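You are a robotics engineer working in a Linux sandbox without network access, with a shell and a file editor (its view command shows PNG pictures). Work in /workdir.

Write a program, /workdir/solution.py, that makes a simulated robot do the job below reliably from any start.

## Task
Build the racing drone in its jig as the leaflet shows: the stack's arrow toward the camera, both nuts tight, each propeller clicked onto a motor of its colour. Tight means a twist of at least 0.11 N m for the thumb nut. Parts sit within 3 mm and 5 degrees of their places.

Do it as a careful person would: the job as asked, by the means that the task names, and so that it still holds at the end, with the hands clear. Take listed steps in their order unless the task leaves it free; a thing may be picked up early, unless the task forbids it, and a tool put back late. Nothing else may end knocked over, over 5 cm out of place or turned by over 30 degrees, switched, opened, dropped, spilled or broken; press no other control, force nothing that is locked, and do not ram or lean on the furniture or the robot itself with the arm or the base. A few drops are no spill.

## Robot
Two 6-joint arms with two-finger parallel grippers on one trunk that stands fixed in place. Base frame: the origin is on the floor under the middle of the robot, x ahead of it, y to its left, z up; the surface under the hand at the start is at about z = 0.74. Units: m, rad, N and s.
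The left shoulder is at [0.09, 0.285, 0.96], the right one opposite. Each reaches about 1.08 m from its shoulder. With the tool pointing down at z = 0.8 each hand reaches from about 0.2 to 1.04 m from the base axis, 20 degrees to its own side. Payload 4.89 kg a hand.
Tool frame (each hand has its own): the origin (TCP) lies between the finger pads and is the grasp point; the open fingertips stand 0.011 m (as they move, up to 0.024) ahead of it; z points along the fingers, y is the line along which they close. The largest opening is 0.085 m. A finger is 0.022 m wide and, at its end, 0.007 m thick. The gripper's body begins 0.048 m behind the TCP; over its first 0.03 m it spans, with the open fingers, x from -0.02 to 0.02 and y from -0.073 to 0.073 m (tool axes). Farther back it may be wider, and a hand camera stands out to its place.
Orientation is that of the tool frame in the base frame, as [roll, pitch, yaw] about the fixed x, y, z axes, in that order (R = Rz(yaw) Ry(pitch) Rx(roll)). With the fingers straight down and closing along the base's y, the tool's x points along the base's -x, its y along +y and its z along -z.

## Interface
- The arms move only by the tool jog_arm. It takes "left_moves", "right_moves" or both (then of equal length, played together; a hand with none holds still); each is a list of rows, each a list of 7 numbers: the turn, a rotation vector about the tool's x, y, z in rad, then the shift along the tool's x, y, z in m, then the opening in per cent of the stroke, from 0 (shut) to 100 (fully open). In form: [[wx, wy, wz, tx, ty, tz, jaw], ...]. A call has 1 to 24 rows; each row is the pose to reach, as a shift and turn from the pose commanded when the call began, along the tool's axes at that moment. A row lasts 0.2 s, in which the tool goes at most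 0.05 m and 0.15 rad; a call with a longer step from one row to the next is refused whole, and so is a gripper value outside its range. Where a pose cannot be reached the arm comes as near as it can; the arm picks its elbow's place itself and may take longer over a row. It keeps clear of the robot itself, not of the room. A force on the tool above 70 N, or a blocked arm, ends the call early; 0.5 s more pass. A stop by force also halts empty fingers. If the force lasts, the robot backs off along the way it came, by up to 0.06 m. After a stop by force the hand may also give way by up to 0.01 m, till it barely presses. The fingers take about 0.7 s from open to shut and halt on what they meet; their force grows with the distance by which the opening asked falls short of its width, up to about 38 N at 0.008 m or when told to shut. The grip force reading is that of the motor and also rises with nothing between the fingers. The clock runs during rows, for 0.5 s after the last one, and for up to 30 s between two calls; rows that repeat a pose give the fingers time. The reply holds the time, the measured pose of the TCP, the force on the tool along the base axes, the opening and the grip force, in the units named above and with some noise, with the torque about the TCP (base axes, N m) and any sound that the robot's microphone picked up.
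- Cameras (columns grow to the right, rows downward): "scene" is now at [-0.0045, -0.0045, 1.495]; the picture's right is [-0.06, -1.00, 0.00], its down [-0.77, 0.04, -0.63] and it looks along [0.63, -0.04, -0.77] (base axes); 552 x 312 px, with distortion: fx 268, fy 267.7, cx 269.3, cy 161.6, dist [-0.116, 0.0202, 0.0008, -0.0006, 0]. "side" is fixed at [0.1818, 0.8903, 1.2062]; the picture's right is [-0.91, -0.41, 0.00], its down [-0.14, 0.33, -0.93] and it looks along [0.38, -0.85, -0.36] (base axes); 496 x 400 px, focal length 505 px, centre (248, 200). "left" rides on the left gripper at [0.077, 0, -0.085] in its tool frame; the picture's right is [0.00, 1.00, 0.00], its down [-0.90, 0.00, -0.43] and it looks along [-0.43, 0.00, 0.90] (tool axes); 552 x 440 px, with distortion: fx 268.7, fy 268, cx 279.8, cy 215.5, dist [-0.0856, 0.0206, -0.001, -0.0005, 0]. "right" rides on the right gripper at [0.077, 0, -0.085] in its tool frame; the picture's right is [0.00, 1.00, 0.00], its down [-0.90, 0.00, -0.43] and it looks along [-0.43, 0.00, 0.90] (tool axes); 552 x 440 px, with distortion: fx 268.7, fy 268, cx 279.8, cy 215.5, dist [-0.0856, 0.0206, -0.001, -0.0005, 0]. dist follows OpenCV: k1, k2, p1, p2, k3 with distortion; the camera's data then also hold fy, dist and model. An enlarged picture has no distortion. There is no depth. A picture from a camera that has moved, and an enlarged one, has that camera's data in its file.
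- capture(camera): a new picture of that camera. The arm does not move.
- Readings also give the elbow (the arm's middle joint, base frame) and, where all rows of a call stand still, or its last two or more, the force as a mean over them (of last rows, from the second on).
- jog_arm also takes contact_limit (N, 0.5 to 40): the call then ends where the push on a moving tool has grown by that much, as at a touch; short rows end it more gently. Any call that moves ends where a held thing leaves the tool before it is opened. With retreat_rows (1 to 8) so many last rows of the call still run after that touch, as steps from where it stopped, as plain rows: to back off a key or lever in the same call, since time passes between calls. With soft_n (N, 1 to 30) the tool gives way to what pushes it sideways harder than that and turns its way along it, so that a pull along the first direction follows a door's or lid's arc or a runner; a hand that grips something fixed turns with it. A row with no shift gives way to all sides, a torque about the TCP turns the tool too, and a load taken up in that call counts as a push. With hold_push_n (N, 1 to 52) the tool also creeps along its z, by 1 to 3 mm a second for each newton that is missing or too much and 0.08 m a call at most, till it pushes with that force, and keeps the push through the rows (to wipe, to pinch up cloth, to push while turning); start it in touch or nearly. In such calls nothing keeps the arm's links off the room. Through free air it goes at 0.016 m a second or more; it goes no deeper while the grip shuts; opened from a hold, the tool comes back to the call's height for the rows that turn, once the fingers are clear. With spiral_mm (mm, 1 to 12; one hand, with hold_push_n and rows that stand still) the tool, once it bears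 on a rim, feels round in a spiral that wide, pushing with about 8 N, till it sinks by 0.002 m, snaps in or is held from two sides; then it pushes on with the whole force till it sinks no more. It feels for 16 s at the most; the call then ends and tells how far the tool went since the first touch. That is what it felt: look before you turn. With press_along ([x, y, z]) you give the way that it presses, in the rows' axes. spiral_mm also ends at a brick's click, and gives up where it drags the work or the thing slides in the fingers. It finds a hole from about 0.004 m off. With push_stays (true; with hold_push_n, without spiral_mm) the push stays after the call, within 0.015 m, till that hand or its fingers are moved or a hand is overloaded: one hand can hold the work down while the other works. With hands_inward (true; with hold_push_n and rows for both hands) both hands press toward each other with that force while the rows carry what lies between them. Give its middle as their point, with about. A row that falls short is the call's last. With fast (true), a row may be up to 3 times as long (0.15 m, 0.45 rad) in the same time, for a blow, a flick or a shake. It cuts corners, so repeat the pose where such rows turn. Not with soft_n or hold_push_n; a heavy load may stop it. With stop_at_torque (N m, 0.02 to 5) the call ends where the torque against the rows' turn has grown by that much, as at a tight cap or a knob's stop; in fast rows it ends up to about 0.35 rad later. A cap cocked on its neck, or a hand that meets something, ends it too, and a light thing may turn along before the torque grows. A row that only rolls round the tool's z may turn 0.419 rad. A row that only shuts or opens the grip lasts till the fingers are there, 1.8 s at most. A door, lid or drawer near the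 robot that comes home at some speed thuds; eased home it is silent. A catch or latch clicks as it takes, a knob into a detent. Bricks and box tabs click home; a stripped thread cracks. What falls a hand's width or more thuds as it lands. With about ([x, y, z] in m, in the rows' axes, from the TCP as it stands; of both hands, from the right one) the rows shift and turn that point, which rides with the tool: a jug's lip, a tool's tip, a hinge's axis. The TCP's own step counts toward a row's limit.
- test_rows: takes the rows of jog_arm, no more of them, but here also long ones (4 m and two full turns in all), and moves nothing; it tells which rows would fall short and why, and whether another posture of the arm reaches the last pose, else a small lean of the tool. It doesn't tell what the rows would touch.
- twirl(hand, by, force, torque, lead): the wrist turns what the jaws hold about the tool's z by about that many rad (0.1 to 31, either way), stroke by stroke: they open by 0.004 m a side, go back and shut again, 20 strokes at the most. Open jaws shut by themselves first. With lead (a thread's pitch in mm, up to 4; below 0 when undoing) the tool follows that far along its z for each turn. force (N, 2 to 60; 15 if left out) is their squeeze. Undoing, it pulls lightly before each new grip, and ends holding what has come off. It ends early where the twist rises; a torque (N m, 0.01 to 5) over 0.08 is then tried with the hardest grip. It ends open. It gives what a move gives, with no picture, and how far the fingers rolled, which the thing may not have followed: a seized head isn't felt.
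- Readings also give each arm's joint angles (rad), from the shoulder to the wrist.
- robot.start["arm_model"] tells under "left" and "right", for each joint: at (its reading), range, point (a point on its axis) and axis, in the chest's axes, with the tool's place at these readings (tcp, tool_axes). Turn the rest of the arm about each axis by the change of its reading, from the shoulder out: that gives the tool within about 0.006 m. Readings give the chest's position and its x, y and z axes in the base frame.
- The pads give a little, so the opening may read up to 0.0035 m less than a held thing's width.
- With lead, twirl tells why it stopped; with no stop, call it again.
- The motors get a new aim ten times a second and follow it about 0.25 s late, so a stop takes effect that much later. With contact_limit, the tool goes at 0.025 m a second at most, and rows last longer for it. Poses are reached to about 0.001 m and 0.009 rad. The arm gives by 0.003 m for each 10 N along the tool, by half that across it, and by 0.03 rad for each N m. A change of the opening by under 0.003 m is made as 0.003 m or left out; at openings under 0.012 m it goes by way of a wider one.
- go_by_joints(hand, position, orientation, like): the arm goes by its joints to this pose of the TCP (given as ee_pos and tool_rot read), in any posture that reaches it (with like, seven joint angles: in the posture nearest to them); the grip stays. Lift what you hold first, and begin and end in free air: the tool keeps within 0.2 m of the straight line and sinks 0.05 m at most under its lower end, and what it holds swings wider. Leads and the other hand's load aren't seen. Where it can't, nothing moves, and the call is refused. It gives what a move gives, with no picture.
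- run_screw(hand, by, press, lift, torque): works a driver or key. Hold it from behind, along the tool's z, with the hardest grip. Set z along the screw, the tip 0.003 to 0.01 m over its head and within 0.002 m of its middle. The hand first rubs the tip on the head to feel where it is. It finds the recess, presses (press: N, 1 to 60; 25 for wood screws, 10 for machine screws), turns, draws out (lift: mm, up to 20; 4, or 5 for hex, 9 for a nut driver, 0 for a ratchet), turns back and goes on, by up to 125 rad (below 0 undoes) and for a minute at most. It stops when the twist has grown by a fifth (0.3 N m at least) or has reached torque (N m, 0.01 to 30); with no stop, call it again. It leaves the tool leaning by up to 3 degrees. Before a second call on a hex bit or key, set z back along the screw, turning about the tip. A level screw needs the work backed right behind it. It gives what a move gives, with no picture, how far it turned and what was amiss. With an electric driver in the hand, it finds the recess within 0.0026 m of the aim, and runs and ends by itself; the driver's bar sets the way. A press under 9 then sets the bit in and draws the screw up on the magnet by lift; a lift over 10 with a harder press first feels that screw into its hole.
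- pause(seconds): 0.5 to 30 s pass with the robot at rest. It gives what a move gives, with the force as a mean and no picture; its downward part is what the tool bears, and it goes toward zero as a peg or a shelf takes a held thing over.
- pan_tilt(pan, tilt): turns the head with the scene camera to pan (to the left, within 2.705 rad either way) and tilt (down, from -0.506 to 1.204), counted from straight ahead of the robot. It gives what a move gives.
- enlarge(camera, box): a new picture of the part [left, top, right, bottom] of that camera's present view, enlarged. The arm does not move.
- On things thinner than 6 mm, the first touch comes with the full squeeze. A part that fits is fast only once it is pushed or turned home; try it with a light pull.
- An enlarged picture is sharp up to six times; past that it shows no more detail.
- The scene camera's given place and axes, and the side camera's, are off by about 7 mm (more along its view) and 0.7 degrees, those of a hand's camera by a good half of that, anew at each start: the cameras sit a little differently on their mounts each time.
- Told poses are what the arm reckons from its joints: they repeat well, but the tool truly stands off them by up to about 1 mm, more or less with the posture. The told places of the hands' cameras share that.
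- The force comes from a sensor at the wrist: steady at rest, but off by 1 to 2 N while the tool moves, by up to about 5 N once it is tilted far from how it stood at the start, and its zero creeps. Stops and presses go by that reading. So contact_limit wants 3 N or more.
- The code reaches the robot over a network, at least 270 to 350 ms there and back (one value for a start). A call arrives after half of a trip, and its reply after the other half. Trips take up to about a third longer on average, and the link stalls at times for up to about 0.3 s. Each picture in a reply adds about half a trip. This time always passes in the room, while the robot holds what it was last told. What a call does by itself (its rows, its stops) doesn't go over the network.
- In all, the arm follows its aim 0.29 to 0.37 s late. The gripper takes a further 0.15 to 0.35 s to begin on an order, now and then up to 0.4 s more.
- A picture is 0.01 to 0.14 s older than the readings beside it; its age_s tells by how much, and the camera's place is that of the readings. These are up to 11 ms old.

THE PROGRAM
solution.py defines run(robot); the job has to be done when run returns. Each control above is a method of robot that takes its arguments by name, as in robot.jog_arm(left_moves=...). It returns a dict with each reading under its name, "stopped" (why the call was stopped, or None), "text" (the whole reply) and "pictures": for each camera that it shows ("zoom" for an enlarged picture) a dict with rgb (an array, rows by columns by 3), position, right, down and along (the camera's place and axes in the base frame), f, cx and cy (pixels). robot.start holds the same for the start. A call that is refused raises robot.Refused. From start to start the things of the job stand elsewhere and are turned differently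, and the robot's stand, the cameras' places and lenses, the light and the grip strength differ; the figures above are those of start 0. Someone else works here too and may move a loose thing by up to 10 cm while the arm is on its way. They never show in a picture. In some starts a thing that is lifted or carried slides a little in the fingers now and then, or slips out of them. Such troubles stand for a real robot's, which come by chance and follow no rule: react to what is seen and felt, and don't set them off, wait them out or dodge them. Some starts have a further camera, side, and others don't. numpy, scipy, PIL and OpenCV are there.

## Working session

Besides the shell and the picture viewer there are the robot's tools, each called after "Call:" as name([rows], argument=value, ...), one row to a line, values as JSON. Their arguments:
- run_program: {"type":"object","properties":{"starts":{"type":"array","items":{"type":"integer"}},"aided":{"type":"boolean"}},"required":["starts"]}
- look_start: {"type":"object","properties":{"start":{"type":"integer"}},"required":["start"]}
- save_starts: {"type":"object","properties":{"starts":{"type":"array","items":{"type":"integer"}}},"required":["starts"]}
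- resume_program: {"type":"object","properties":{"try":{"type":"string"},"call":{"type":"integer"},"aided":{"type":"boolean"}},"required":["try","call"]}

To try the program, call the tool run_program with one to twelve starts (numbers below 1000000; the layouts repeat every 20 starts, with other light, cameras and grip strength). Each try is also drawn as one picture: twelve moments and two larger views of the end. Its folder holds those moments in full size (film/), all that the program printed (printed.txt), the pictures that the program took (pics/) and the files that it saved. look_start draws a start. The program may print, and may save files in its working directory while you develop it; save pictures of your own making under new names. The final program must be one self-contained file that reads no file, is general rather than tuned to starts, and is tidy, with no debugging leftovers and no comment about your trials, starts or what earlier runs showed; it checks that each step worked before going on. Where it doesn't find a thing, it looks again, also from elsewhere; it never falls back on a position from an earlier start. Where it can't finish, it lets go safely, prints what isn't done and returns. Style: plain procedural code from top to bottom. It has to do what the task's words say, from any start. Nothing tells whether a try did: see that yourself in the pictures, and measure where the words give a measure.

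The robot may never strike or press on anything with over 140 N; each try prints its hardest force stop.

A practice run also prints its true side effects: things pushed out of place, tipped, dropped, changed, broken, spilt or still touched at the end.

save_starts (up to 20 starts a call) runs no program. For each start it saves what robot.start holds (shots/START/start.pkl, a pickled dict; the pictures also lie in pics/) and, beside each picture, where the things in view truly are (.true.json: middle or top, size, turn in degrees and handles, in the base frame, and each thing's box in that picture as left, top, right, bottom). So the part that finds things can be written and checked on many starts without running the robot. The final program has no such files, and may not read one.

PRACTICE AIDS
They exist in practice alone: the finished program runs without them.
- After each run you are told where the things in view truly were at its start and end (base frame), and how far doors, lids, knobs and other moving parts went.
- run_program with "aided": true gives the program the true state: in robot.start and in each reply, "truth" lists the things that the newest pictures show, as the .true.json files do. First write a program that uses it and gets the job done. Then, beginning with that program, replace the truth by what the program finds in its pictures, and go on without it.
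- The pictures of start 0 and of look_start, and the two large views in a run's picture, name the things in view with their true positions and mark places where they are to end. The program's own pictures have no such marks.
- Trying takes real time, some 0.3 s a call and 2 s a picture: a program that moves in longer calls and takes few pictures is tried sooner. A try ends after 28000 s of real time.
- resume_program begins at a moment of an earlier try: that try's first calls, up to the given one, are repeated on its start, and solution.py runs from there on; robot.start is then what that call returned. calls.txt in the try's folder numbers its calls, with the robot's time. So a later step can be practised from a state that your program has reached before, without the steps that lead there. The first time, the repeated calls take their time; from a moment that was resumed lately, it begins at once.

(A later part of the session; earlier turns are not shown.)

```bash
cd /workdir/dev; cat motion.py setup.py seek.py
```

```text
from vision import *
from scipy.spatial.distance import cdist
# ---------------------------------------------------------------- the hands

DOWN = turn(y=np.pi)
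STROKE = 85.2 * MM
WRIST_OFFSET = 0.134
WRIST_RANGE = 2.98
CAMERA_BOX = (40, 108, -27, 27, -135, -68)
JIG_THICKNESS = 12 * MM
LOOSE_HEIGHT = 38 * MM


def tool_pose(x, y, z, yaw):
    return flat(x, y, z, yaw) @ DOWN


def fingertip(opening):
    """How far the fingertips stand ahead of the TCP."""
    return (np.sqrt(57.5 ** 2 - (opening / MM / 2 - 5.6) ** 2) - 33.2) * MM


def hand_boxes(opening):
    """Boxes round the fingers, their links and the gripper's body, in mm of the tool frame."""
    half, tip = opening / MM / 2, fingertip(opening) / MM
    boxes = [(-40, 40, -62, 62, -230, -48)]
    for low, high, thick, wide in ((tip - 12, tip, 8, 11), (tip - 38, tip - 12, 14, 11), (-48, tip - 38, 32, 19)):
        boxes += [(-wide, wide, half, half + thick, low, high), (-wide, wide, -half - thick, -half, low, high)]
    return boxes


def hand_solids(opening):
    model = new_model()
    for box in hand_boxes(opening)[1:]:
        add_solid(model, rectangle(*box[:4]), *box[4:])
    return model["solids"]


def hand_points(opening):
    """Points that fill the hand and its camera, closer together toward the fingertips."""
    points = []
    for box in hand_boxes(opening) + [CAMERA_BOX]:
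        step = 3.5 if box[5] > 0 else 9 if box[4] > -50 else 30
        axes = [np.linspace(a, b, int((b - a) / step) + 2) for a, b in zip(box[::2], box[1::2])]
        points.append(np.stack(np.meshgrid(*axes), -1).reshape(-1, 3))
    return np.vstack(points) * MM


def clearance(points, obstacles):
    """At least how far the points are from the obstacles, which are (solids, pose) pairs."""
    least = 1.0
    for solids, place in obstacles:
        local = apply(inv(place), points)
        for planes in solids:
            least = min(least, (local @ planes[:, :3].T - planes[:, 3]).max(1).min())
    return least


def new_hand(robot, name):
    hand = {"robot": robot, "name": name, "side": 1 if name == "left" else -1, "jaw": 100.0, "fix": np.eye(4),
            "base": np.add(robot.start["arm_model"][name]["point"][0], robot.start["chest position"]),
            "pose": None, "held": None, "clicked": False}
    take_readings(hand, robot.start)
    lens = make_view(robot.start["pictures"][name])
    hand.update(aim=hand["pose"], mount=inv(hand["pose"]) @ lens["told"], K=lens["K"], dist=lens["dist"],
                size=np.array(lens["rgb"].shape[1::-1]))
    return hand


def give_up_hold(hand, pose):
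    """The hand no longer holds its part, which is near where it was at this pose of the tool."""
    hand["held"].update(T=pose @ hand["in hand"], sure=False)
    hand["held"] = None


def take_readings(hand, reply):
    name, before = hand["name"], hand["pose"]
    hand["pose"] = shift(*reply[name + "_ee_pos"])
    hand["pose"][:3, :3] = Rotation.from_euler("xyz", reply[name + "_tool_rot"]).as_matrix()
    hand["opening"], hand["force"] = reply[name + "_opening"], np.array(reply[name + "_ft_force"])
    hand["clicked"] |= "click" in reply.get("text", "")
    if hand["held"] and f"({name} hand): the held thing left" in (reply["stopped"] or ""):
        print("SLIPPED", hand["held"]["kind"], hand["pose"][:3, 3], hand["opening"])  # dev
        give_up_hold(hand, hand["pose"])
    elif hand["held"] and abs(hand["opening"] + 1.5 * MM - hand["width"]) > 4 * MM:
        print("GONE", hand["held"]["kind"], hand["pose"][:3, 3], hand["opening"])  # dev
        give_up_hold(hand, before)


def wrist_middle(hand, T):
    """The tool's yaw at which the wrist would be in the middle of its range."""
    x, y = T[:2, 3] - hand["base"][:2]
    return np.arctan2(y, x) + hand["side"] * np.arcsin(min(1, WRIST_OFFSET / np.hypot(x, y)))


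def wrist_angle(hand, T):
    return wrap(yaw_of(T @ DOWN) - wrist_middle(hand, T))


def between(hand, A, B, step=0.045):
    """Poses on the way from A to B, a row apart, turning the way the wrist can."""
    ends = []
    for T in (A, B):
        yaw = wrist_middle(hand, T) + wrist_angle(hand, T)
        ends.append(np.r_[T[:3, 3], yaw, untwist(T @ DOWN @ turn(z=-yaw))[:3]])
    change = ends[1] - ends[0]
    n = int(max(np.linalg.norm(change[:3]) / step, np.linalg.norm(change[3:]) / 0.135)) + 1
    return [shift(*v[:3]) @ turn(*v[4:]) @ tool_pose(0, 0, 0, v[3]) for v in np.linspace(*ends, n + 1)[1:]]


def through(hand, goals, step=0.045):
    return [T for A, B in zip([hand["aim"]] + goals, goals) for T in between(hand, A, B, step)]


def jog(hand, poses, **options):
    """Play the poses as rows. Returns why the hand did not get to the end, or None."""
    for first in range(0, len(poses), 24):
        batch = poses[first:first + 24]
        rows = [[*map(float, untwist(inv(hand["aim"]) @ T)), hand["jaw"]] for T in batch]
        reply = hand["robot"].jog_arm(**{hand["name"] + "_moves": rows}, **options)
        take_readings(hand, reply)
        if "spiral_mm" in options or "left the tool" in (reply["stopped"] or ""):
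            hand["aim"] = hand["pose"]
            return reply["stopped"]
        if "hold_push_n" in options:
            batch = [at_height(T, hand["pose"][2, 3]) for T in batch]
        if reply["stopped"]:
            line = [T for A, B in zip([hand["aim"]] + batch, batch) for T in between(hand, A, B, 0.3 * MM)]
            hand["aim"] = min(line, key=lambda T: np.linalg.norm(untwist(inv(T) @ hand["pose"]) * (.1, .1, .1, 1, 1, 1)))
            return reply["stopped"]
        hand["aim"] = batch[-1]
        miss = untwist(inv(hand["aim"]) @ hand["pose"])
        turned_by, off_by = np.linalg.norm(miss[:3]), np.linalg.norm(miss[3:])
        if turned_by > 0.03 or off_by > (2 + 0.3 * np.linalg.norm(hand["force"])) * MM:
            print("RESYNC", (miss * 1000).round(1), hand["force"])  # dev
            hand["aim"] = hand["pose"]
            if turned_by > 0.05 or off_by > 6 * MM:
                return "out of reach"
    return None


def go(hand, *goals, step=0.045, **options):
    return jog(hand, through(hand, list(goals), step), **options)


def set_opening(hand, opening):
    """The opening for the rows to come."""
    hand["jaw"] = float(np.clip(100 * (opening + 0.4 * MM) / STROKE, 0, 100)) if opening > 0 else 0.0


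def grip(hand, opening):
    set_opening(hand, opening)
    return jog(hand, [hand["aim"]])


def table_level(world):
    return world["jig"][2, 3] - JIG_THICKNESS


def lying_parts(world):
    held = [hand["held"] for hand in world["hands"].values()]
    return [part for part in world["parts"] if part["T"] is not None and not any(part is other for other in held)]


def obstacles(world, but=None):
    """Everything on the bench as (solids, pose) pairs, the jig and the leaflet first."""
    return [(JIG["solids"], world["jig"]), (LEAFLET["solids"], world["leaflet"])] + [
        (part["model"]["solids"], part["T"]) for part in lying_parts(world) if part is not but]


def leaflet_room(world, points):
    return clearance(points, [(LEAFLET["solids"], world["leaflet"])])


def moving_points(hand):
    """Points of the hand and of what it holds, in the tool's frame."""
    points = hand_points(max(hand["opening"], hand["jaw"] / 100 * STROKE))[::5]
    return np.vstack([points, outline(hand["held"], hand["in hand"])]) if hand["held"] else points


def cruising_height(world, hand):
    """The TCP's height at which the fingers and what they hold pass over everything on the bench."""
    return world["jig"][2, 3] + 0.06 + max(fingertip(0), moving_points(hand)[:, 2].max())


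def passing_heights(world, hand, poses):
    """The heights at which the hand can pass these poses: with a load, no higher than the things near it demand."""
    if not hand["held"]:
        return np.full(len(poses), cruising_height(world, hand))
    tops = np.vstack([outline(part, part["T"]) for part in lying_parts(world)])
    heights = []
    for T in poses:
        body = apply(at_height(T, 0), moving_points(hand))
        needed = np.where(cdist(body[:, :2], tops[:, :2]) < 0.028, tops[:, 2] + 0.012, 0).max(1)
        heights.append((np.maximum(needed, table_level(world) + LOOSE_HEIGHT) - body[:, 2]).max())
    return np.array(heights)


def route(world, hand, goal, back):
    """Poses up to a safe height, across (by way of a line this much nearer to the robot) and down to the goal."""
    step = 0.025 if hand["held"] else 0.04
    ends = [at_height(T, 0) for T in (hand["aim"], goal)]
    line = max(T[0, 3] for T in ends) - back
    stops = [ends[0], *(shift(x=min(0, line - T[0, 3])) @ T for T in ends), ends[1]]
    level = stops[:1] + [T for A, B in zip(stops, stops[1:]) if not np.allclose(A, B) for T in between(hand, A, B, step)]
    heights = passing_heights(world, hand, level)
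    heights[0] = max(heights[0], hand["aim"][2, 3])
    heights[-1] = max(heights[-1], goal[2, 3])
    rows = np.arange(len(level))
    across = [at_height(T, (heights - 0.025 * np.abs(rows - k)).max()) for k, T in enumerate(level)]
    up = between(hand, hand["aim"], across[0], step) if across[0][2, 3] > hand["aim"][2, 3] + 0.1 * MM else []
    down = between(hand, across[-1], goal, step) if across[-1][2, 3] > goal[2, 3] + 0.1 * MM else []
    return up + across[1:] + down or [goal]


def travel(world, hand, goal):
    """Go to the goal over the things on the bench, drawing back from the leaflet where need be."""
    routes = []
    for back in (0, 0.05, 0.1, 0.16, 0.24):
        poses = route(world, hand, goal, back)
        room = leaflet_room(world, np.vstack([apply(T, moving_points(hand)) for T in poses]))
        routes.append((min(room, 0.015) - 0.01 * back, poses))
        if room > 0.015:
            break
    return jog(hand, max(routes, key=lambda item: item[0])[1])


def rise(world, hand):
    """Draw the empty hand back along its fingers, then lift it to where it can travel."""
    clear = hand["aim"] @ shift(z=-0.015)
    top = at_height(clear, max(clear[2, 3], cruising_height(world, hand)))
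    return jog(hand, between(hand, hand["aim"], clear, 0.008) + between(hand, clear, top, 0.025))


def park(world, hand):
    goal = tool_pose(0.45, hand["side"] * 0.6, world["jig"][2, 3] + 0.25, 0)
    if np.linalg.norm(hand["aim"][:3, 3] - goal[:3, 3]) > 0.02:
        travel(world, hand, goal)


def use(world, name):
    """This hand, with the other one out of its way."""
    for other, hand in world["hands"].items():
        if other != name:
            park(world, hand)
    return world["hands"][name]


def look(world, hand, points=None, margin=8 * MM):
    """A view from the hand's camera: all of it, or enlarged round these points."""
    if points is None:
        picture = hand["robot"].capture(camera=hand["name"])["pictures"][hand["name"]]
    else:
        lens = {"T": hand["pose"] @ hand["mount"] @ hand["fix"], "K": hand["K"], "dist": hand["dist"]}
        pixels = np.clip(project(lens, np.vstack([points + d for d in np.vstack([np.eye(3), -np.eye(3)]) * margin])), 0, hand["size"])
        size = hand["size"] * np.clip((np.ptp(pixels, axis=0) / hand["size"]).max(), 1 / 5, 1)
        corner = np.clip((pixels.min(0) + pixels.max(0) - size) / 2, 0, hand["size"] - size)
        picture = hand["robot"].enlarge(camera=hand["name"], box=[*map(float, corner), *map(float, corner + size)])["pictures"]["zoom"]
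    view = make_view(picture, hand["fix"])
    view["tool"] = view["told"] @ inv(hand["mount"])
    view["blockers"] = [(hand_solids(hand["opening"]), view["tool"]), (LEAFLET["solids"], world["leaflet"])]
    return view
from motion import *
from scipy.optimize import least_squares
# ---------------------------------------------------------------- getting to know the bench

TABLE_HEIGHT = 0.74
JIG_YAWS = np.radians(np.arange(-42, 43, 6))


class Unfinished(Exception):
    """The job can't go on."""


def around(point, reach):
    return point[0] - reach, point[0] + reach, point[1] - reach, point[1] + reach


def find_bench(world, robot):
    """The rough places of the jig and the leaflet, from the head's camera."""
    picture = robot.start["pictures"]["scene"]
    for pan in (0, 0.35, -0.35, None):
        view = make_view(picture)
        jigs = find(JIG, view, TABLE_HEIGHT + JIG_THICKNESS, (0.25, 0.9, -0.45, 0.45), JIG_YAWS, 6 * MM)
        if jigs and jigs[0][0] > 0.7:
            world["jig"] = at_height(jigs[0][1], TABLE_HEIGHT + JIG_THICKNESS)
            starts = turned(jigs[0][1] @ shift(0.2, 0, -JIG_THICKNESS), np.radians(np.arange(-9, 10, 3)))
            T = search(LEAFLET, starts, [view], 0.15, 5 * MM)[0]
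            T, share = refine(LEAFLET, T, [view], (1e-3, 1e-3, 0.1, 0.01, 0.01, 0.002))
            if share > 0.5:
                world["leaflet"] = at_height(T, TABLE_HEIGHT)
                return
        if pan is not None:
            robot.pan_tilt(pan=pan, tilt=0.85)
            picture = robot.capture(camera="scene")["pictures"]["scene"]
    raise Unfinished("the jig and its leaflet were not found")


def calibrate(world, hand):
    """Look at the jig from several sides to learn how the hand's camera really sits. Returns the views."""
    rough, views, poses = world["jig"], [], []
    set_opening(hand, 0)
    for yaw, lean in ((1.3, 0), (-2.5, 0), (-0.5, 0.4), (0.4, 0), (-1.5, 0)):
        goal = (shift(*world["jig"][:3, 3]) @ turn(x=-hand["side"] * lean)
                @ tool_pose(0, 0, 0.125, hand["side"] * yaw) @ shift(x=-0.015))
        travel(world, hand, goal)
        view = look(world, hand)
        for score, T in find(JIG, view, rough[2, 3], around(rough[:3, 3], 0.06), JIG_YAWS, 4 * MM)[:1]:
            T, share = refine(JIG, T, [view], (0.03, 0.03, 0.03, 0.01, 0.01, 0.01), (5, 3, 2, 1.4, 1, 0.8))
            print("jig", hand["name"], round(score, 2), round(share, 2), untwist(T).round(4))  # dev
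            if share > 0.55:
                views.append(view)
                poses.append(T)
                world["jig"] = flat(*T[:2, 3], rough[2, 3], yaw_of(T))
        if len(views) == 3:
            break
    else:
        raise Unfinished("the jig could not be measured")
    corners = np.array([(0.1 * sx, 0.1 * sy, 0) for sx, sy in CORNERS])

    def misfit(v):
        pixels = [project({**view, "T": view["told"] @ twist(v[:6])}, apply(flat(*v[6:]), corners))
                  - project(view, apply(T, corners)) for view, T in zip(views, poses)]
        return np.r_[np.ravel(pixels) / 0.3, v[:3] / 0.01, v[3:6] / 0.004, (v[8] - TABLE_HEIGHT - JIG_THICKNESS) / MM]

    fit = least_squares(misfit, np.r_[np.zeros(6), world["jig"][:3, 3], yaw_of(world["jig"])], x_scale=MM)
    hand["fix"], world["jig"] = twist(fit.x[:6]), flat(*fit.x[6:])
    print("fix", (fit.x * 1000).round(2), "rms", fit.fun[:-7].std().round(2))  # dev
    for view in views:
        view["T"] = view["told"] @ hand["fix"]
    return views


def sweep(world, hand, places):
    """Wide views from above these places, given in the jig's frame for the left hand and mirrored for the right."""
    views = []
    set_opening(hand, 0)
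    for x, y in places:
        travel(world, hand, tool_pose(*apply(world["jig"], (x, hand["side"] * y, 0.23)), 0))
        views.append(look(world, hand))
    return views


COUNTS = {"red arm": 2, "blue arm": 2, "mid plate": 1, "stack": 1, "camera": 1, "top plate": 1, "nut": 2,
          "red propeller": 2, "blue propeller": 2}
SWEEP = [(0.13, 0.27), (-0.1, 0.27), (-0.1, 0.05), (0.1, 0.05), (0.15, 0.42), (-0.05, 0.42)]
STAND_HEIGHTS = {"mid plate": 9 * MM, "top plate": 12 * MM, "red propeller": 16 * MM, "blue propeller": 16 * MM}


def seen_area(world, view, level):
    """The part of the bench that a wide view shows at this level."""
    width, height = view["rgb"].shape[1::-1]
    seen = on_plane(view, [(0, 0), (width, 0), (0, 0.7 * height), (width, 0.7 * height)], level)
    low, high = np.clip([seen.min(0), seen.max(0)], world["jig"][:3, 3] - 0.65, world["jig"][:3, 3] + 0.65)
    return low[0], high[0], low[1], high[1]


def distinct(part, poses, apart):
    """The poses without those that have their core near that of an earlier one."""
    kept = []
    for T in poses:
        if all(np.linalg.norm(core_of(part, T) - core_of(part, other)) > apart for other in kept):
            kept.append(T)
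    return kept


def survey(world):
    """Measure both hands' cameras, then list all the loose parts."""
    views = []
    for name in ("right", "left"):
        hand = use(world, name)
        views += calibrate(world, hand) + sweep(world, hand, SWEEP[:2])
    world["leaflet"], _ = refine(LEAFLET, world["leaflet"], views, (1e-3, 1e-3, 0.03, 0.015, 0.015, 1e-3), (10, 6, 3, 2))
    world["parts"].append({"kind": "bottom plate", "sort": "base", "model": BOTTOM, "T": world["jig"], "placed": True})
    for kind, count in COUNTS.items():
        level = table_level(world) + STAND_HEIGHTS.get(kind, 0)
        found = [item for view in views for item in find(MODELS[kind], view, level, seen_area(world, view, level))]
        poses = [at_height(T, level) for score, T in sorted(found, key=lambda item: -item[0]) if score > 0.55]
        poses = distinct(new_part(kind, None), poses, 0.016)[:count]
        print("seen", kind, [T[:2, 3].round(3).tolist() for T in poses], sorted(round(float(s), 2) for s, _ in found)[-5:])  # dev
        world["parts"] += [new_part(kind, T) for T in poses + [None] * (count - len(poses))]
        if kind in STAND_HEIGHTS:
            world["stands"] += [apply(T, MODELS[kind]["edges"][::3, :3]) for T in poses]
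from setup import *
# ---------------------------------------------------------------- finding a loose part again

SURE_SCORE = 0.78


def watch_pose(world, hand, target, yaw, aside=0.0):
    """An upright tool pose, with this yaw if it can be had, from which the target shows in front of the fingers."""
    for change in (0, 0.4, -0.4, 0.9, -0.9, np.pi):
        for back in (0.03, 0.015, 0):
            T = tool_pose(*target[:2], cruising_height(world, hand), yaw + change) @ shift(-back, aside)
            if abs(wrist_angle(hand, T)) < WRIST_RANGE and leaflet_room(world, apply(T, hand_points(0.07))) > 0.01:
                return T
    return tool_pose(target[0] - 0.04, target[1] + aside, cruising_height(world, hand) + 0.03, 0)


def look_twice(world, hand, target, yaw, points=None):
    """Two views of the target, from places a little to either side."""
    views = []
    for aside in (0.03, -0.03):
        travel(world, hand, watch_pose(world, hand, target, yaw, aside))
        views.append(look(world, hand, points, 15 * MM))
    return views


def solid_blockers(world, part):
    """What may hide a loose part: the jig and all that is built in it."""
    return obstacles(world)[:1] + [(other["model"]["solids"], other["T"]) for other in world["parts"]
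                                   if other["placed"] and other is not part]


def track(world, part, view):
    """Update the pose of a part that still lies as it did; returns whether it does."""
    T, share = measure(part["model"], turned(part["T"], (0, -0.04, 0.04)), [view], 5 * MM,
                       (2e-3, 2e-3, 0.05, 0.005, 0.005, 0.1 * MM), solid_blockers(world, part))
    score = np.sqrt(share * colour_score(part["model"], T, view))
    print("track", part["kind"], round(score, 2), round(share, 2), untwist(T).round(4))  # dev
    if score > SURE_SCORE:
        part["T"] = T
    return score > SURE_SCORE


def hunches(world, part, views, area, rises):
    """Rough poses at which the part's colours show in all the views, best first, without those of parts like it."""
    kinds = (part["kind"], part["kind"].replace("arm", "propeller"))
    twins = [point for other in lying_parts(world) if other["kind"] in kinds and other is not part and other["sure"]
             for point in apply(other["T"], other["model"]["spots"][0][1])]
    found = []
    for height in rises:
        for T in candidates(part["model"], views[0], table_level(world) + height, area, least=0.3):
            pixel = project(views[0], core_of(part, T))
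            scale = views[0]["K"][0, 0] / np.linalg.norm(core_of(part, T) - views[0]["T"][:3, 3])
            if all(np.linalg.norm(project(views[0], twin) - pixel) > 9 * MM * scale for twin in twins):
                found.append((np.mean([colour_score(part["model"], T, view) for view in views]), T))
    return distinct(part, [T for _, T in sorted(found, key=lambda item: -item[0])], 0.014)


def pose_score(part, T, share, views):
    """How sure a fit is. Of a part that has fallen over, only the main colour counts."""
    model = part["model"] if tilt_of(T) < 0.6 else {"spots": part["model"]["spots"][:1]}
    return np.sqrt(share * np.mean([colour_score(model, T, view) for view in views])) - 0.03 * (tilt_of(T) > 0.6)


def fit_freely(world, part, hunch, views):
    """Try every way in which the part may lie near this rough pose; returns (score, pose) pairs."""
    model, blockers, fits = part["model"], solid_blockers(world, part), []
    to_core, eye = shift(*np.multiply(part["core"], -MM)), views[0]["T"][:3, 3]
    slack = (0.1, 0.1, 0.1, 0.005, 0.005, 0.005)
    yaws = YAWS[::2] if part["sort"] in ("camera", "nut", "stack") else np.arange(-0.4, 0.41, 0.05)
    for lie in lies_of(part):
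        starts = [flat(*core_of(part, hunch), yaw_of(hunch) + yaw) @ lie @ to_core for yaw in yaws]
        for T in search(model, starts, views[:1], 8 * MM, 1.6 * MM, blockers, keep=2):
            centre = core_of(part, T)
            starts = [shift(*centre + (eye - centre) * rise / (eye - centre)[2]) @ turn(roll, pitch) @ shift(*-centre) @ T
                      for rise in np.arange(-9, 10, 3) * MM for roll in (0, -0.16, 0.16) for pitch in (0, -0.16, 0.16)]
            fits += [refine(model, S, views, slack, blockers=blockers)
                     for S in search(model, starts, views, 3 * MM, 1.5 * MM, blockers, keep=2)]
    best = [refine(model, T, views, slack, blockers=blockers) for T, _ in sorted(fits, key=lambda fit: -fit[1])[:3]]
    return [(pose_score(part, T, share, views), T) for T, share in best]


def locate(world, part, views, target):
    """Update the part's pose from two views of the target's surroundings; returns whether it shows there."""
    fits = []
    for hunch in hunches(world, part, views, around(target, 0.09), np.arange(0, 0.06, 0.008))[:3]:
        fits += fit_freely(world, part, hunch, views)
        if max(score for score, _ in fits) > 0.86:
            break
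    score, T = max(fits, key=lambda fit: fit[0], default=(0, None))
    print("locate", part["kind"], sorted(round(float(s), 2) for s, _ in fits)[-4:], T is None or untwist(T).round(4))  # dev
    if score < 0.7:
        return False
    if tilt_of(T) < (0.4 if part["sort"] == "nut" else 0.03):
        T = flat(*T[:3, 3], yaw_of(T))
    if abs(T[2, 3] - table_level(world)) < 1.5 * MM and tilt_of(T) < 0.03:
        T = at_height(T, table_level(world))
    part["T"], part["sure"] = T, True
    return True


def middle_of(part):
    points = outline(part, part["T"])
    return (points.min(0) + points.max(0)) / 2


def seek(world, part):
    """Look for a part that is not where it was: first round that place, then over the whole bench."""
    places = [(name, place) for place in SWEEP for name in world["hands"]]
    if part["T"] is not None:
        x, y, _ = apply(inv(world["jig"]), middle_of(part))
        name = "left" if y > 0 else "right"
        near = [(name, (min(x + dx, 0.15), abs(y) + dy)) for dx, dy in ((0, 0), (0.1, 0.06), (-0.07, -0.06))]
        places = near + sorted(places, key=lambda item: item[0] != name)
    tried = []
    for name, place in places:
        hand = use(world, name)
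        view = sweep(world, hand, [place])[0]
        for T in hunches(world, part, [view], seen_area(world, view, table_level(world)), (0.003, 0.018))[:3]:
            target = middle_of({**part, "T": T})
            if colour_score(part["model"], T, view) > 0.5 and sum(np.linalg.norm(target - old) < 0.03 for old in tried) < 2:
                yaw = 1.5 * hand["side"] * any(np.linalg.norm(target - old) < 0.03 for old in tried)
                tried.append(target)
                if locate(world, part, look_twice(world, hand, target, yaw), target):
                    return
    raise Unfinished(f"the {part['kind']} was not found")
```

```bash
cd /workdir/dev; cat pick.py
```

```text
from seek import *
# ---------------------------------------------------------------- picking a part up


def nearby(world, part, T):
    """The obstacles that the hand may meet while it handles the part at this pose."""
    things = obstacles(world, part)
    return things[:2] + [thing for thing in things[2:] if np.linalg.norm(thing[1][:2, 3] - T[:2, 3]) < 0.25]


def table_top(world):
    return [np.array([[0.0, 0.0, 1.0, 0.0]])], shift(z=table_level(world))


def reach_cost(world, hand, tool):
    """How awkward this tool pose is for the hand."""
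    if abs(wrist_angle(hand, tool)) > WRIST_RANGE:
        return np.inf
    return 0.1 * abs(wrist_angle(hand, tool)) + 15 * max(0, 0.05 - hand["side"] * (tool[1, 3] - world["jig"][1, 3]))


def seat_cost(world, hand, part, tool):
    """How awkward it is to let go of the part at this tool pose."""
    if abs(wrist_angle(hand, tool)) > WRIST_RANGE:
        return np.inf
    room = clearance(apply(tool, hand_points((part["width"] + 5) * MM)), nearby(world, part, tool))
    return 0.3 * abs(wrist_angle(hand, tool)) + 8 * ramp(room, 2 * MM, -2 * MM)


def finger_room(tool, width, things):
    """What it costs to put the fingers round something this wide, and the best gap to leave at each side."""
    room, gap = max((min(clearance(apply(tool, hand_points(width + 2 * gap)), things), gap), gap)
                    for gap in (5 * MM, 3.5 * MM, 2 * MM))
    return 6 * ramp(room, 3 * MM, 0) + 10 * ramp(room, 0, -8 * MM), gap


def plan_grasps(world, part, seat):
    """Ways to take the part so that it can be set on its seat, best first."""
    width, plans = part["width"] * MM, []
    for spot in part["spots"]:
        for yaw in part["turns"]:
            grasp = tool_pose(spot * MM, 0, part["tip"] * MM + fingertip(width), np.radians(yaw))
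            sunk = 0.5 * MM - clearance(apply(part["T"] @ grasp, hand_points(width)), [table_top(world)])
            grasp = shift(z=np.clip(sunk, 0, 4 * MM)) @ grasp
            cramp, gap = finger_room(part["T"] @ grasp, width, nearby(world, part, part["T"]))
            for hand in world["hands"].values():
                cost = (cramp + reach_cost(world, hand, part["T"] @ grasp) + 0.3 * part["spots"].index(spot)
                        + min(seat_cost(world, hand, part, T @ grasp) for T in alike(part, seat)[::part["copies"] // 4 or 1])
                        + 1.5 * (part["sort"] == "arm" and yaw != 0))
                plans.append({"cost": cost, "hand": hand["name"], "grasp": grasp, "width": width, "gap": gap})
    return sorted((plan for plan in plans if plan["cost"] < np.inf), key=lambda plan: plan["cost"])


def choose_grasp(world, part, seat, misses):
    """The best way to take the part, or after repeated misses the next one."""
    plans = plan_grasps(world, part, seat)
    if not plans:
        raise Unfinished(f"the {part['kind']} is out of reach")
    return plans[misses // 2 % len(plans)]


def workable(tool):
    """Whether the hand, with its camera, can work at the table while it leans like this."""
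    return tool[2, 2] < -0.55 and abs(tool[2, 1]) < 0.3 and -0.65 < tool[2, 0] < 0.83


def plan_pinches(world, part):
    """Ways to take a fallen part so that it can be set down again nearer to upright, best first."""
    things, plans = nearby(world, part, part["T"]) + [table_top(world)], []
    for place, angles, width, depth in part["pinches"]:
        for side in turned(shift(*np.multiply(place, MM)) @ turn(*np.radians(angles)), (0, np.pi)):
            for lean in np.radians(np.arange(0, 360, 5)):
                grasp = side @ turn(y=lean) @ shift(z=depth * MM - fingertip(width * MM))
                lies = [lie for lie in lies_of(part) if workable(lie @ grasp)]
                if lies and workable(part["T"] @ grasp):
                    tool, lie = part["T"] @ grasp, min(lies, key=tilt_of)
                    cramp, gap = finger_room(tool, width * MM, things)
                    for name, hand in world["hands"].items():
                        cost = 0.6 * cramp + reach_cost(world, hand, tool) + 5 * tilt_of(lie) + tool[2, 2] + (lie @ grasp)[2, 2]
                        plans.append({"cost": cost, "hand": name, "grasp": grasp, "width": width * MM, "gap": gap, "lie": lie})
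    return sorted((plan for plan in plans if plan["cost"] < np.inf), key=lambda plan: plan["cost"])


def take(world, hand, part, plan):
    """Lower the open fingers round the part and shut them; returns whether they hold it."""
    tool, opening = part["T"] @ plan["grasp"], plan["width"] + 2 * plan["gap"]
    top = max(outline(part, part["T"])[:, 2].max() + 4 * MM, table_level(world) + LOOSE_HEIGHT)
    over = tool @ shift(z=(top - apply(tool, hand_points(opening))[:, 2].min()) / tool[2, 2])
    set_opening(hand, opening)
    print("take", part["kind"], plan["hand"], "cost", round(plan["cost"], 1), "gap", plan["gap"], untwist(plan["grasp"] @ DOWN).round(3), tool[:3, 3])  # dev
    if travel(world, hand, over):
        return False
    if go(hand, shift(*0.7 * (over[:3, 3] - hand["pose"][:3, 3])) @ tool, step=4 * MM, contact_limit=4):
        short = (inv(hand["pose"]) @ tool)[2, 3]
        print("touched", round(short * 1000, 1), hand["force"])  # dev
        if short > max(1, 1.5 - part["tip"]) * MM:
            return False
        go(hand, hand["aim"] @ shift(z=fingertip(opening) - fingertip(plan["width"]) - 0.5 * MM))
    grip(hand, 0)
    if abs(hand["opening"] + 1.5 * MM - plan["width"]) > 4 * MM:
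        print("missed", hand["opening"])  # dev
        grip(hand, opening)
        return False
    hand.update({"held": part, "width": plan["width"],
                 "in hand": inv(shift(z=hand["pose"][2, 3] - tool[2, 3]) @ tool) @ part["T"]})
    return True


def lift(hand, height):
    """Draw the held part straight up; returns whether it came freely."""
    return not go(hand, shift(z=height) @ hand["aim"], step=5 * MM, contact_limit=12) and hand["held"] is not None


def let_go(world, hand):
    """Open a little and rise clear."""
    if hand["held"]:
        give_up_hold(hand, hand["pose"])
        grip(hand, hand["width"] + 6 * MM)
    rise(world, hand)


def measure_in_hand(world, hand, fresh=False):
    """Look how the held part sits in the fingers; returns whether it shows there.

    A part that has just been taken may sit a little off along the pads. Later it may have slid and pivoted.
    """
    part = hand["held"]
    view = look(world, hand, outline(part, hand["pose"] @ hand["in hand"]))
    now, pads = view["tool"] @ hand["in hand"], view["tool"] @ shift(z=fingertip(hand["opening"]) - 3 * MM)
    slid = [pads @ twist((0, pitch, 0, 0, 0, sink)) @ inv(pads) @ now
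            for pitch in np.arange(-0.2, 0.21, 0.025) for sink in np.arange(-1, 5.1, 0.75) * MM]
    along, down = (3 * MM, 0.05 * MM) if fresh else (0.05 * MM, 2 * MM)
    fits = [measure(part["model"], [now], [view], 5 * MM * fresh, (0.005, 0.005, 0.01, along, 2 * MM, down)),
            measure(part["model"], [now] + slid, [view], 0, (0.01, 0.02, 0.01, 0.05 * MM, 2 * MM, 2 * MM)),
            measure(part["model"], [now] + slid[::4], [view], 5 * MM, (0.02, 0.05, 0.03, 3 * MM, 2 * MM, MM))]
    T, share = fits[np.argmax([fit[1] - doubt for fit, doubt in zip(fits, (0, 0.08, 0.12))])]
    print("in hand", [round(float(fit[1]), 2) for fit in fits], round(share, 2), (untwist(inv(now) @ T) * 1000).round(1), "open", hand["opening"])  # dev
    if share > 0.35:
        hand["in hand"] = inv(view["tool"]) @ T
    return share > 0.35


def put_aside(world, hand, lie=np.eye(4)):
    """Set the held part down on a free piece of the table, lying this way."""
    part, tool = hand["held"], lie @ inv(hand["in hand"])
    tool = turn(z=yaw_of(hand["aim"] @ DOWN) - yaw_of(tool @ DOWN)) @ tool
    body = moving_points(hand)
    low = apply(tool, body)[:, 2].min()
    foot = body[apply(tool, body)[:, 2] < low + LOOSE_HEIGHT][::3]
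    taken = np.vstack([outline(other, other["T"]) for other in lying_parts(world)] + world["stands"]
                      + [apply(world["jig"], JIG["edges"][:, :3])])
    farthest, options = 0.16 if tilt_of(lie) < 0.5 else 0.02, []
    for x in np.arange(-0.16, 0.11, 0.02):
        for y in np.arange(0.18, 0.43, 0.02):
            for yaw in np.radians((0, 45, -45, 90, -90)):
                T = flat(*apply(world["jig"], (x, hand["side"] * y, -JIG_THICKNESS - low)), yaw) @ tool
                spread = apply(inv(world["jig"]) @ T, foot)[:, 0]
                if abs(wrist_angle(hand, T)) < WRIST_RANGE - 0.3 and -0.2 < spread.min() and spread.max() < farthest:
                    room = min(cdist(apply(T, foot)[:, :2], taken[::2, :2]).min(), leaflet_room(world, apply(T, body)), 0.035)
                    options.append((room - 0.03 * np.linalg.norm(T[:2, 3] - hand["aim"][:2, 3]) - 0.002 * abs(yaw), T))
    room, goal = max(options, key=lambda option: option[0])
    print("aside", part["kind"], round(room, 3), untwist(goal @ DOWN).round(3))  # dev
    if not travel(world, hand, shift(z=0.02) @ goal) and hand["held"]:
        go(hand, shift(z=-4 * MM) @ goal, step=1.5 * MM, contact_limit=3)
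    let_go(world, hand)


def stand_up(world, part, attempt):
    """Turn a part that has fallen over toward upright."""
    plans = plan_pinches(world, part)
    if not plans:
        raise Unfinished(f"the {part['kind']} has fallen over and can't be stood up")
    plan = plans[attempt % len(plans)]
    hand = use(world, plan["hand"])
    part["sure"] = False
    if take(world, hand, part, plan) and lift(hand, 0.02):
        put_aside(world, hand, plan["lie"])
    else:
        let_go(world, hand)


def watch(world, hand, part, yaw):
    """Look at the part just before taking it; returns whether it lies about as it was thought to."""
    expected = middle_of(part)
    if part["sort"] != "mid plate":
        travel(world, hand, watch_pose(world, hand, expected, yaw))
        if track(world, part, look(world, hand)):
            return True
    part["sure"] = locate(world, part, look_twice(world, hand, expected, yaw), expected)
    return part["sure"] and tilt_of(part["T"]) < 0.5 and np.linalg.norm(middle_of(part) - expected) < 0.02


def pick(world, part, seat):
    """Find the part, take it and lift it. Returns the hand that holds it."""
    misses = falls = 0
    for _ in range(10):
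        if part["T"] is None or not part["sure"]:
            seek(world, part)
        if tilt_of(part["T"]) > 0.5:
            stand_up(world, part, falls // 2)
            falls += 1
            continue
        plan = choose_grasp(world, part, seat, misses)
        hand = use(world, plan["hand"])
        set_opening(hand, plan["width"] + 2 * plan["gap"])
        if not watch(world, hand, part, yaw_of(part["T"] @ plan["grasp"] @ DOWN)):
            continue
        plan = choose_grasp(world, part, seat, misses)
        hand = use(world, plan["hand"])
        if part["sort"] == "nut":
            spin = turn(z=yaw_of(plan["grasp"] @ DOWN))
            part["T"], plan["grasp"] = part["T"] @ spin, inv(spin) @ plan["grasp"]
        if take(world, hand, part, plan) and measure_in_hand(world, hand, fresh=True) and lift(hand, 0.018):
            return hand
        let_go(world, hand)
        part["sure"] = False
        misses += 1
    raise Unfinished(f"the {part['kind']} could not be picked up")
```

```bash
cd /workdir/dev; cat job.py wrap.py
```

```text
from pick import *
# ---------------------------------------------------------------- setting it on its seat

NUT_TORQUE = 0.16
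NUT_PITCH = 0.8


def measure_anchors(world, anchors, views, blockers):
    """Measure the parts that a seat belongs to, each from where the one before it turned out to be."""
    moved = np.eye(4)
    for anchor in anchors:
        first = anchor is anchors[0]
        swings = (0, -0.015, 0.015, -0.03, 0.03) if anchor["sort"] == "arm" else (0,)
        slack = (2e-3, 2e-3, 0.01, 2 * MM, 2 * MM, 0.5 * MM) if first else (1e-3, 1e-3, 3e-3, 0.5 * MM, 0.5 * MM, 0.1 * MM)
        T, share = measure(anchor["model"], turned(moved @ anchor["T"], swings), views, (3 if first else 0.8) * MM,
                           slack, obstacles(world, anchor)[2:] + blockers)
        print("anchor", anchor["kind"], round(share, 2), (untwist(inv(anchor["T"]) @ T) * 1000).round(1))  # dev
        if share < 0.3 and first:
            return False
        T = T if share >= 0.3 else moved @ anchor["T"]
        T = flat(*T[:3, 3], yaw_of(T))
        moved, anchor["T"] = T @ inv(anchor["T"]), T
    return True


def sight_seat(world, hand, anchors, offset):
    """Bring the held part beside its seat and measure both. Returns the seat, or None if that fails."""
    part = hand["held"]
    offset = min(alike(part, offset), key=lambda T: seat_cost(world, hand, part, anchors[-1]["T"] @ T @ inv(hand["in hand"])))
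    for x, y in np.multiply(part["sight"], [(1, 1), (1, -1), (1.3, 1.3), (1.3, -1.3)]) * MM:
        seat = anchors[-1]["T"] @ offset
        tool = seat @ inv(hand["in hand"])
        goal = shift(*holes_of(part, seat).mean(0) - tool[:3, 3]) @ tool @ shift(-x, -y)
        goal = at_height(goal, cruising_height(world, hand))
        if abs(wrist_angle(hand, goal)) > WRIST_RANGE + 0.05 or leaflet_room(world, apply(goal, moving_points(hand))) < 0.01:
            continue
        travel(world, hand, goal)
        if not hand["held"] or not measure_in_hand(world, hand):
            return None
        pins = np.vstack([holes_of(part, seat @ shift(z=z * MM)) for z in (0, part["entry"])])
        view = look(world, hand, pins, 30 * MM)
        if measure_anchors(world, anchors, [view], [(part["model"]["solids"], view["tool"] @ hand["in hand"])]):
            return anchors[-1]["T"] @ offset
    return None


def line_up(world, hand, seat):
    """Hold the part just above its pins, with its holes over them; returns whether that worked."""
    part = hand["held"]
    wanted = seat @ shift(z=(part["entry"] + 3) * MM)
    if travel(world, hand, shift(z=5 * MM) @ wanted @ inv(hand["in hand"])):
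        return False
    go(hand, wanted @ inv(hand["in hand"]), step=2 * MM, contact_limit=4)
    if not hand["held"] or not measure_in_hand(world, hand):
        return False
    for _ in range(4):
        now = hand["pose"] @ hand["in hand"]
        if len(part["holes"]) == 1:
            wanted = wanted @ turn(z=wrap(yaw_of(now) - yaw_of(wanted)))
        miss = np.linalg.norm((holes_of(part, now) - holes_of(part, wanted))[:, :2], axis=1).max()
        print("miss", ((holes_of(part, now) - holes_of(part, wanted)) * 1000).round(2).tolist(), "tilt", round(tilt_of(now), 3))  # dev
        if miss < 0.35 * MM and tilt_of(now) < 0.015:
            break
        change = untwist(inv(hand["pose"]) @ wanted @ inv(hand["in hand"]))
        go(hand, hand["aim"] @ twist(change * (0.7 if miss < MM and tilt_of(now) < 0.02 else 1)), step=4 * MM)
    return hand["held"] is not None


def wiggle(hand, radius, unloaded):
    """Circle the held part a little under a light push, then give way to what pushes it sideways."""
    centre = hand["aim"]
    circle = [shift(radius * np.cos(a), radius * np.sin(a)) @ centre for a in np.arange(9) * np.pi / 4]
    jog(hand, circle + [centre], hold_push_n=3)
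    push = hand["force"] - unloaded
    print("wiggled", hand["pose"][:3, 3], push.round(1))  # dev
    go(hand, shift(*push[:2] * 0.15 * MM, 0.5 * MM) @ hand["aim"])


def lower(hand, seat):
    """Feel the held part down its pins; returns whether it got down."""
    part, unloaded = hand["held"], hand["force"]
    height = holes_of(part, hand["pose"] @ hand["in hand"])[:, 2].mean() - seat[2, 3]
    floor, lowest = hand["pose"][2, 3] - height, hand["aim"][2, 3] - height - 0.8 * MM
    for radius in (0, 0.8 * MM, 1.4 * MM, 2 * MM):
        if radius:
            wiggle(hand, radius, unloaded)
        go(hand, at_height(hand["aim"], lowest), step=1.2 * MM, contact_limit=4)
        print("lowered to", round((hand["pose"][2, 3] - floor) * 1000, 1), (hand["force"] - unloaded).round(1), "open", hand["opening"])  # dev
        if not hand["held"] or hand["pose"][2, 3] - floor < (part["rest"] + 1.2) * MM:
            return hand["held"] is not None
    return False


def set_down(world, hand, anchors, offset):
    """Put the held part on its seat and keep hold of it. If that fails, the hand ends empty."""
    part = hand["held"]
    for _ in range(3):
        seat = sight_seat(world, hand, anchors, offset)
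        if seat is None or not line_up(world, hand, seat):
            break
        clear = hand["aim"][2, 3] + 3 * MM
        if lower(hand, seat):
            return True
        if not hand["held"] or not lift(hand, clear - hand["aim"][2, 3]):
            let_go(world, hand)
            return False
    if hand["held"]:
        put_aside(world, hand)
    part["sure"] = False
    return False


def tighten(hand):
    """Run the nut between the fingers down its stud; returns whether it came tight."""
    jog(hand, [hand["aim"]] * 2, hold_push_n=8, spiral_mm=3)
    if not hand["held"]:
        return False
    give_up_hold(hand, hand["pose"])
    for _ in range(6):
        reply = hand["robot"].twirl(hand=hand["name"], by=31, force=15, torque=NUT_TORQUE, lead=NUT_PITCH)
        take_readings(hand, reply)
        hand["aim"] = hand["pose"]
        set_opening(hand, hand["opening"])
        print("twirl", hand["pose"][:3, 3], hand["opening"], hand["force"])  # dev
        if reply["stopped"]:
            return "torque asked" in reply["stopped"]
    return False


def press(world, hand, part, forces):
    """Press on the part with the shut fingertips, with one force after the other until something clicks."""
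    crown = apply(part["T"], np.multiply(part["crown"], MM))
    top = tool_pose(*crown + (0, 0, fingertip(0)), yaw_of(hand["aim"] @ DOWN))
    grip(hand, 0)
    if not travel(world, hand, shift(z=5 * MM) @ top) and go(hand, shift(z=-7 * MM) @ top, step=1.5 * MM, contact_limit=4):
        for force in forces:
            jog(hand, [hand["aim"]] * 8, hold_push_n=force)
            print("pressed", force, round((hand["pose"][2, 3] - top[2, 3]) * 1000, 1), hand["force"], hand["clicked"])  # dev
            if hand["clicked"]:
                break
    rise(world, hand)


def seat_gap(world, hand, part, anchors, offset):
    """Look from two sides how high the part stands over its seat; None if it is not on its pins."""
    views = look_twice(world, hand, middle_of(part), yaw_of(hand["aim"] @ DOWN), outline(part, part["T"]))
    measure_anchors(world, anchors, views, [])
    seat = min(alike(part, anchors[-1]["T"] @ offset), key=lambda T: abs(wrap(yaw_of(T) - yaw_of(part["T"]))))
    swings = (0, -0.025, 0.025)
    if part["sort"] == "propeller":
        seat, swings = flat(*seat[:3, 3], yaw_of(part["T"])), (0, *np.arange(-0.4, 0.41, 0.04))
    starts = [seat @ flat(0, 0, z * MM, yaw) for z in (0, 3, 6) for yaw in swings]
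    T, share = measure(part["model"], starts, views, 2 * MM, (0.03, 0.03, 0.03, 3 * MM, 3 * MM, 3 * MM), obstacles(world, part)[2:])
    off = holes_of(part, T) - holes_of(part, seat)
    print("seated?", part["kind"], round(share, 2), (off * 1000).round(1).tolist(), untwist(inv(seat) @ T)[:3].round(3))  # dev
    if share < 0.35 or np.linalg.norm(off[:, :2], axis=1).max() > 2.5 * MM:
        return None
    part["T"], part["sure"] = T, True
    return off[:, 2].max()


def make_fast(world, hand, anchors, offset):
    """Fasten or let go of the part that the hand has set down; returns whether it sits as it should."""
    part = hand["held"]
    fast = part["sort"] != "nut" or tighten(hand)
    let_go(world, hand)
    if part["sort"] == "propeller":
        press(world, hand, part, (20, 35, 50))
        fast = hand["clicked"]
    gap = seat_gap(world, hand, part, anchors, offset)
    if gap is not None and gap > 1.8 * MM and part["sort"] not in ("nut", "propeller"):
        press(world, hand, part, (6,))
        gap = seat_gap(world, hand, part, anchors, offset)
    if fast and part["sort"] in ("nut", "propeller") and (gap is None or gap > 2.5 * MM):
        raise Unfinished(f"the {part['kind']} is fast, but does not show on its seat")
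    return fast and gap is not None and gap < 2.5 * MM


def clear_seat(world, part, seat):
    """Put aside the loose parts that lie where this one is to go."""
    way = np.vstack([outline(part, shift(z=z * MM) @ seat) for z in (0, 10, 20)])
    for other in lying_parts(world):
        margin = (12 if other["sort"] == "mid plate" else 2) * MM
        if other is not part and not other["placed"] and clearance(way, [(other["model"]["solids"], other["T"])]) < margin:
            put_aside(world, pick(world, other, other["T"]))


def fit(world, kind, anchors, offset):
    """One step of the leaflet: a part of this kind goes to this offset from the last of the anchors."""
    seat = anchors[-1]["T"] @ offset
    loose = [part for part in world["parts"] if part["kind"] == kind and not part["placed"]]
    costs = [50 if part["T"] is None else min([plan["cost"] for plan in plan_grasps(world, part, seat)] + [40]) for part in loose]
    part = loose[np.argmin(costs)]
    clear_seat(world, part, seat)
    for _ in range(7):
        hand = pick(world, part, seat)
        hand["clicked"] = False
        if set_down(world, hand, anchors, offset) and make_fast(world, hand, anchors, offset):
            part["placed"] = True
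            print("done:", kind)
            return part
    raise Unfinished(f"the {kind} does not stay on its seat")


def build(world):
    """The leaflet's steps in their order."""
    bottom = world["parts"][0]
    arms = [fit(world, colour + " arm", [bottom], flat(0, 0, 2.9 * MM, np.radians(yaw)))
            for colour, yaw in (("blue", -135), ("red", -45), ("blue", 45), ("red", 135))]
    mid = fit(world, "mid plate", [bottom], shift(z=8.9 * MM))
    fit(world, "stack", [mid], shift(z=2.8 * MM))
    fit(world, "camera", [mid], shift(-59.6 * MM, 0, 2.8 * MM))
    top = fit(world, "top plate", [mid, bottom], shift(z=37.8 * MM))
    for x in (-40, 40):
        fit(world, "nut", [top, bottom], shift(x * MM, 0, 40.2 * MM))
    for arm in arms:
        fit(world, arm["kind"].replace("arm", "propeller"), [arm], shift(128 * MM, 0, 25.1 * MM))


def run(robot):
    world = {"hands": {name: new_hand(robot, name) for name in ("left", "right")}, "parts": [], "stands": []}
    try:
        find_bench(world, robot)
        survey(world)
        build(world)
    except (Unfinished, robot.Refused) as reason:
        undone = [part["kind"] for part in world["parts"] if not part["placed"]] or ["all parts"]
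        print(f"Not finished: {reason}. Still to fit: {', '.join(undone)}.")
    if "leaflet" in world:
        for hand in world["hands"].values():
            if hand["held"]:
                put_aside(world, hand)
            park(world, hand)


# ---- development wrapper
import pickle as _pickle, time as _time, traceback as _tb
np.set_printoptions(precision=4, suppress=True, linewidth=200)
_LOG = []
_TR = open("trace.txt", "w")
def _trace(*a):
    _print(*a, file=_TR); _TR.flush()
class _Proxy:
    def __init__(s, r):
        s.r = r; s.start = r.start; s.Refused = r.Refused; s.t = r.start["t"]; s.n = 0
        _LOG.append(("start", {}, r.start))
    def __getattr__(s, name):
        if name.startswith("__"): raise AttributeError(name)
        def call(**kw):
            rep = getattr(s.r, name)(**kw); s.n += 1
            _LOG.append((name, kw, rep)); s.t = rep.get("t", s.t)
            extra = [l for l in rep.get("text", "").split("\n") if l and not l.startswith(("left", "right", "chest", "head", "t:", "stops so far"))]
            if name in ("jog_arm", "twirl", "pause") and extra:
                _trace(f"[{s.n}]    {name}:", " | ".join(extra))
            return rep
        return call
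_print = print
_P = [None]
def print(*a, **k):
    _trace(f"[{_P[0].n} {_P[0].t:.0f}s]", *a)
    if str(a[0]).startswith("Not fin"): _print(*a)
_run = run
def run(robot):
    _P[0] = _Proxy(robot); t = _time.time()
    try: _run(_P[0])
    except Exception: _trace(_tb.format_exc()); _print(_tb.format_exc()[-600:])
    finally:
        for _, _, rep in _LOG:
            for p in (rep.get("pictures") or {}).values():
                p["rgb"] = cv2.imencode(".png", p["rgb"])[1]
        _pickle.dump(_LOG, open("log.pkl", "wb"))
        _print("real", round(_time.time() - t), "cpu", round(_time.process_time()), "sim", _P[0].t, "calls", _P[0].n)
```

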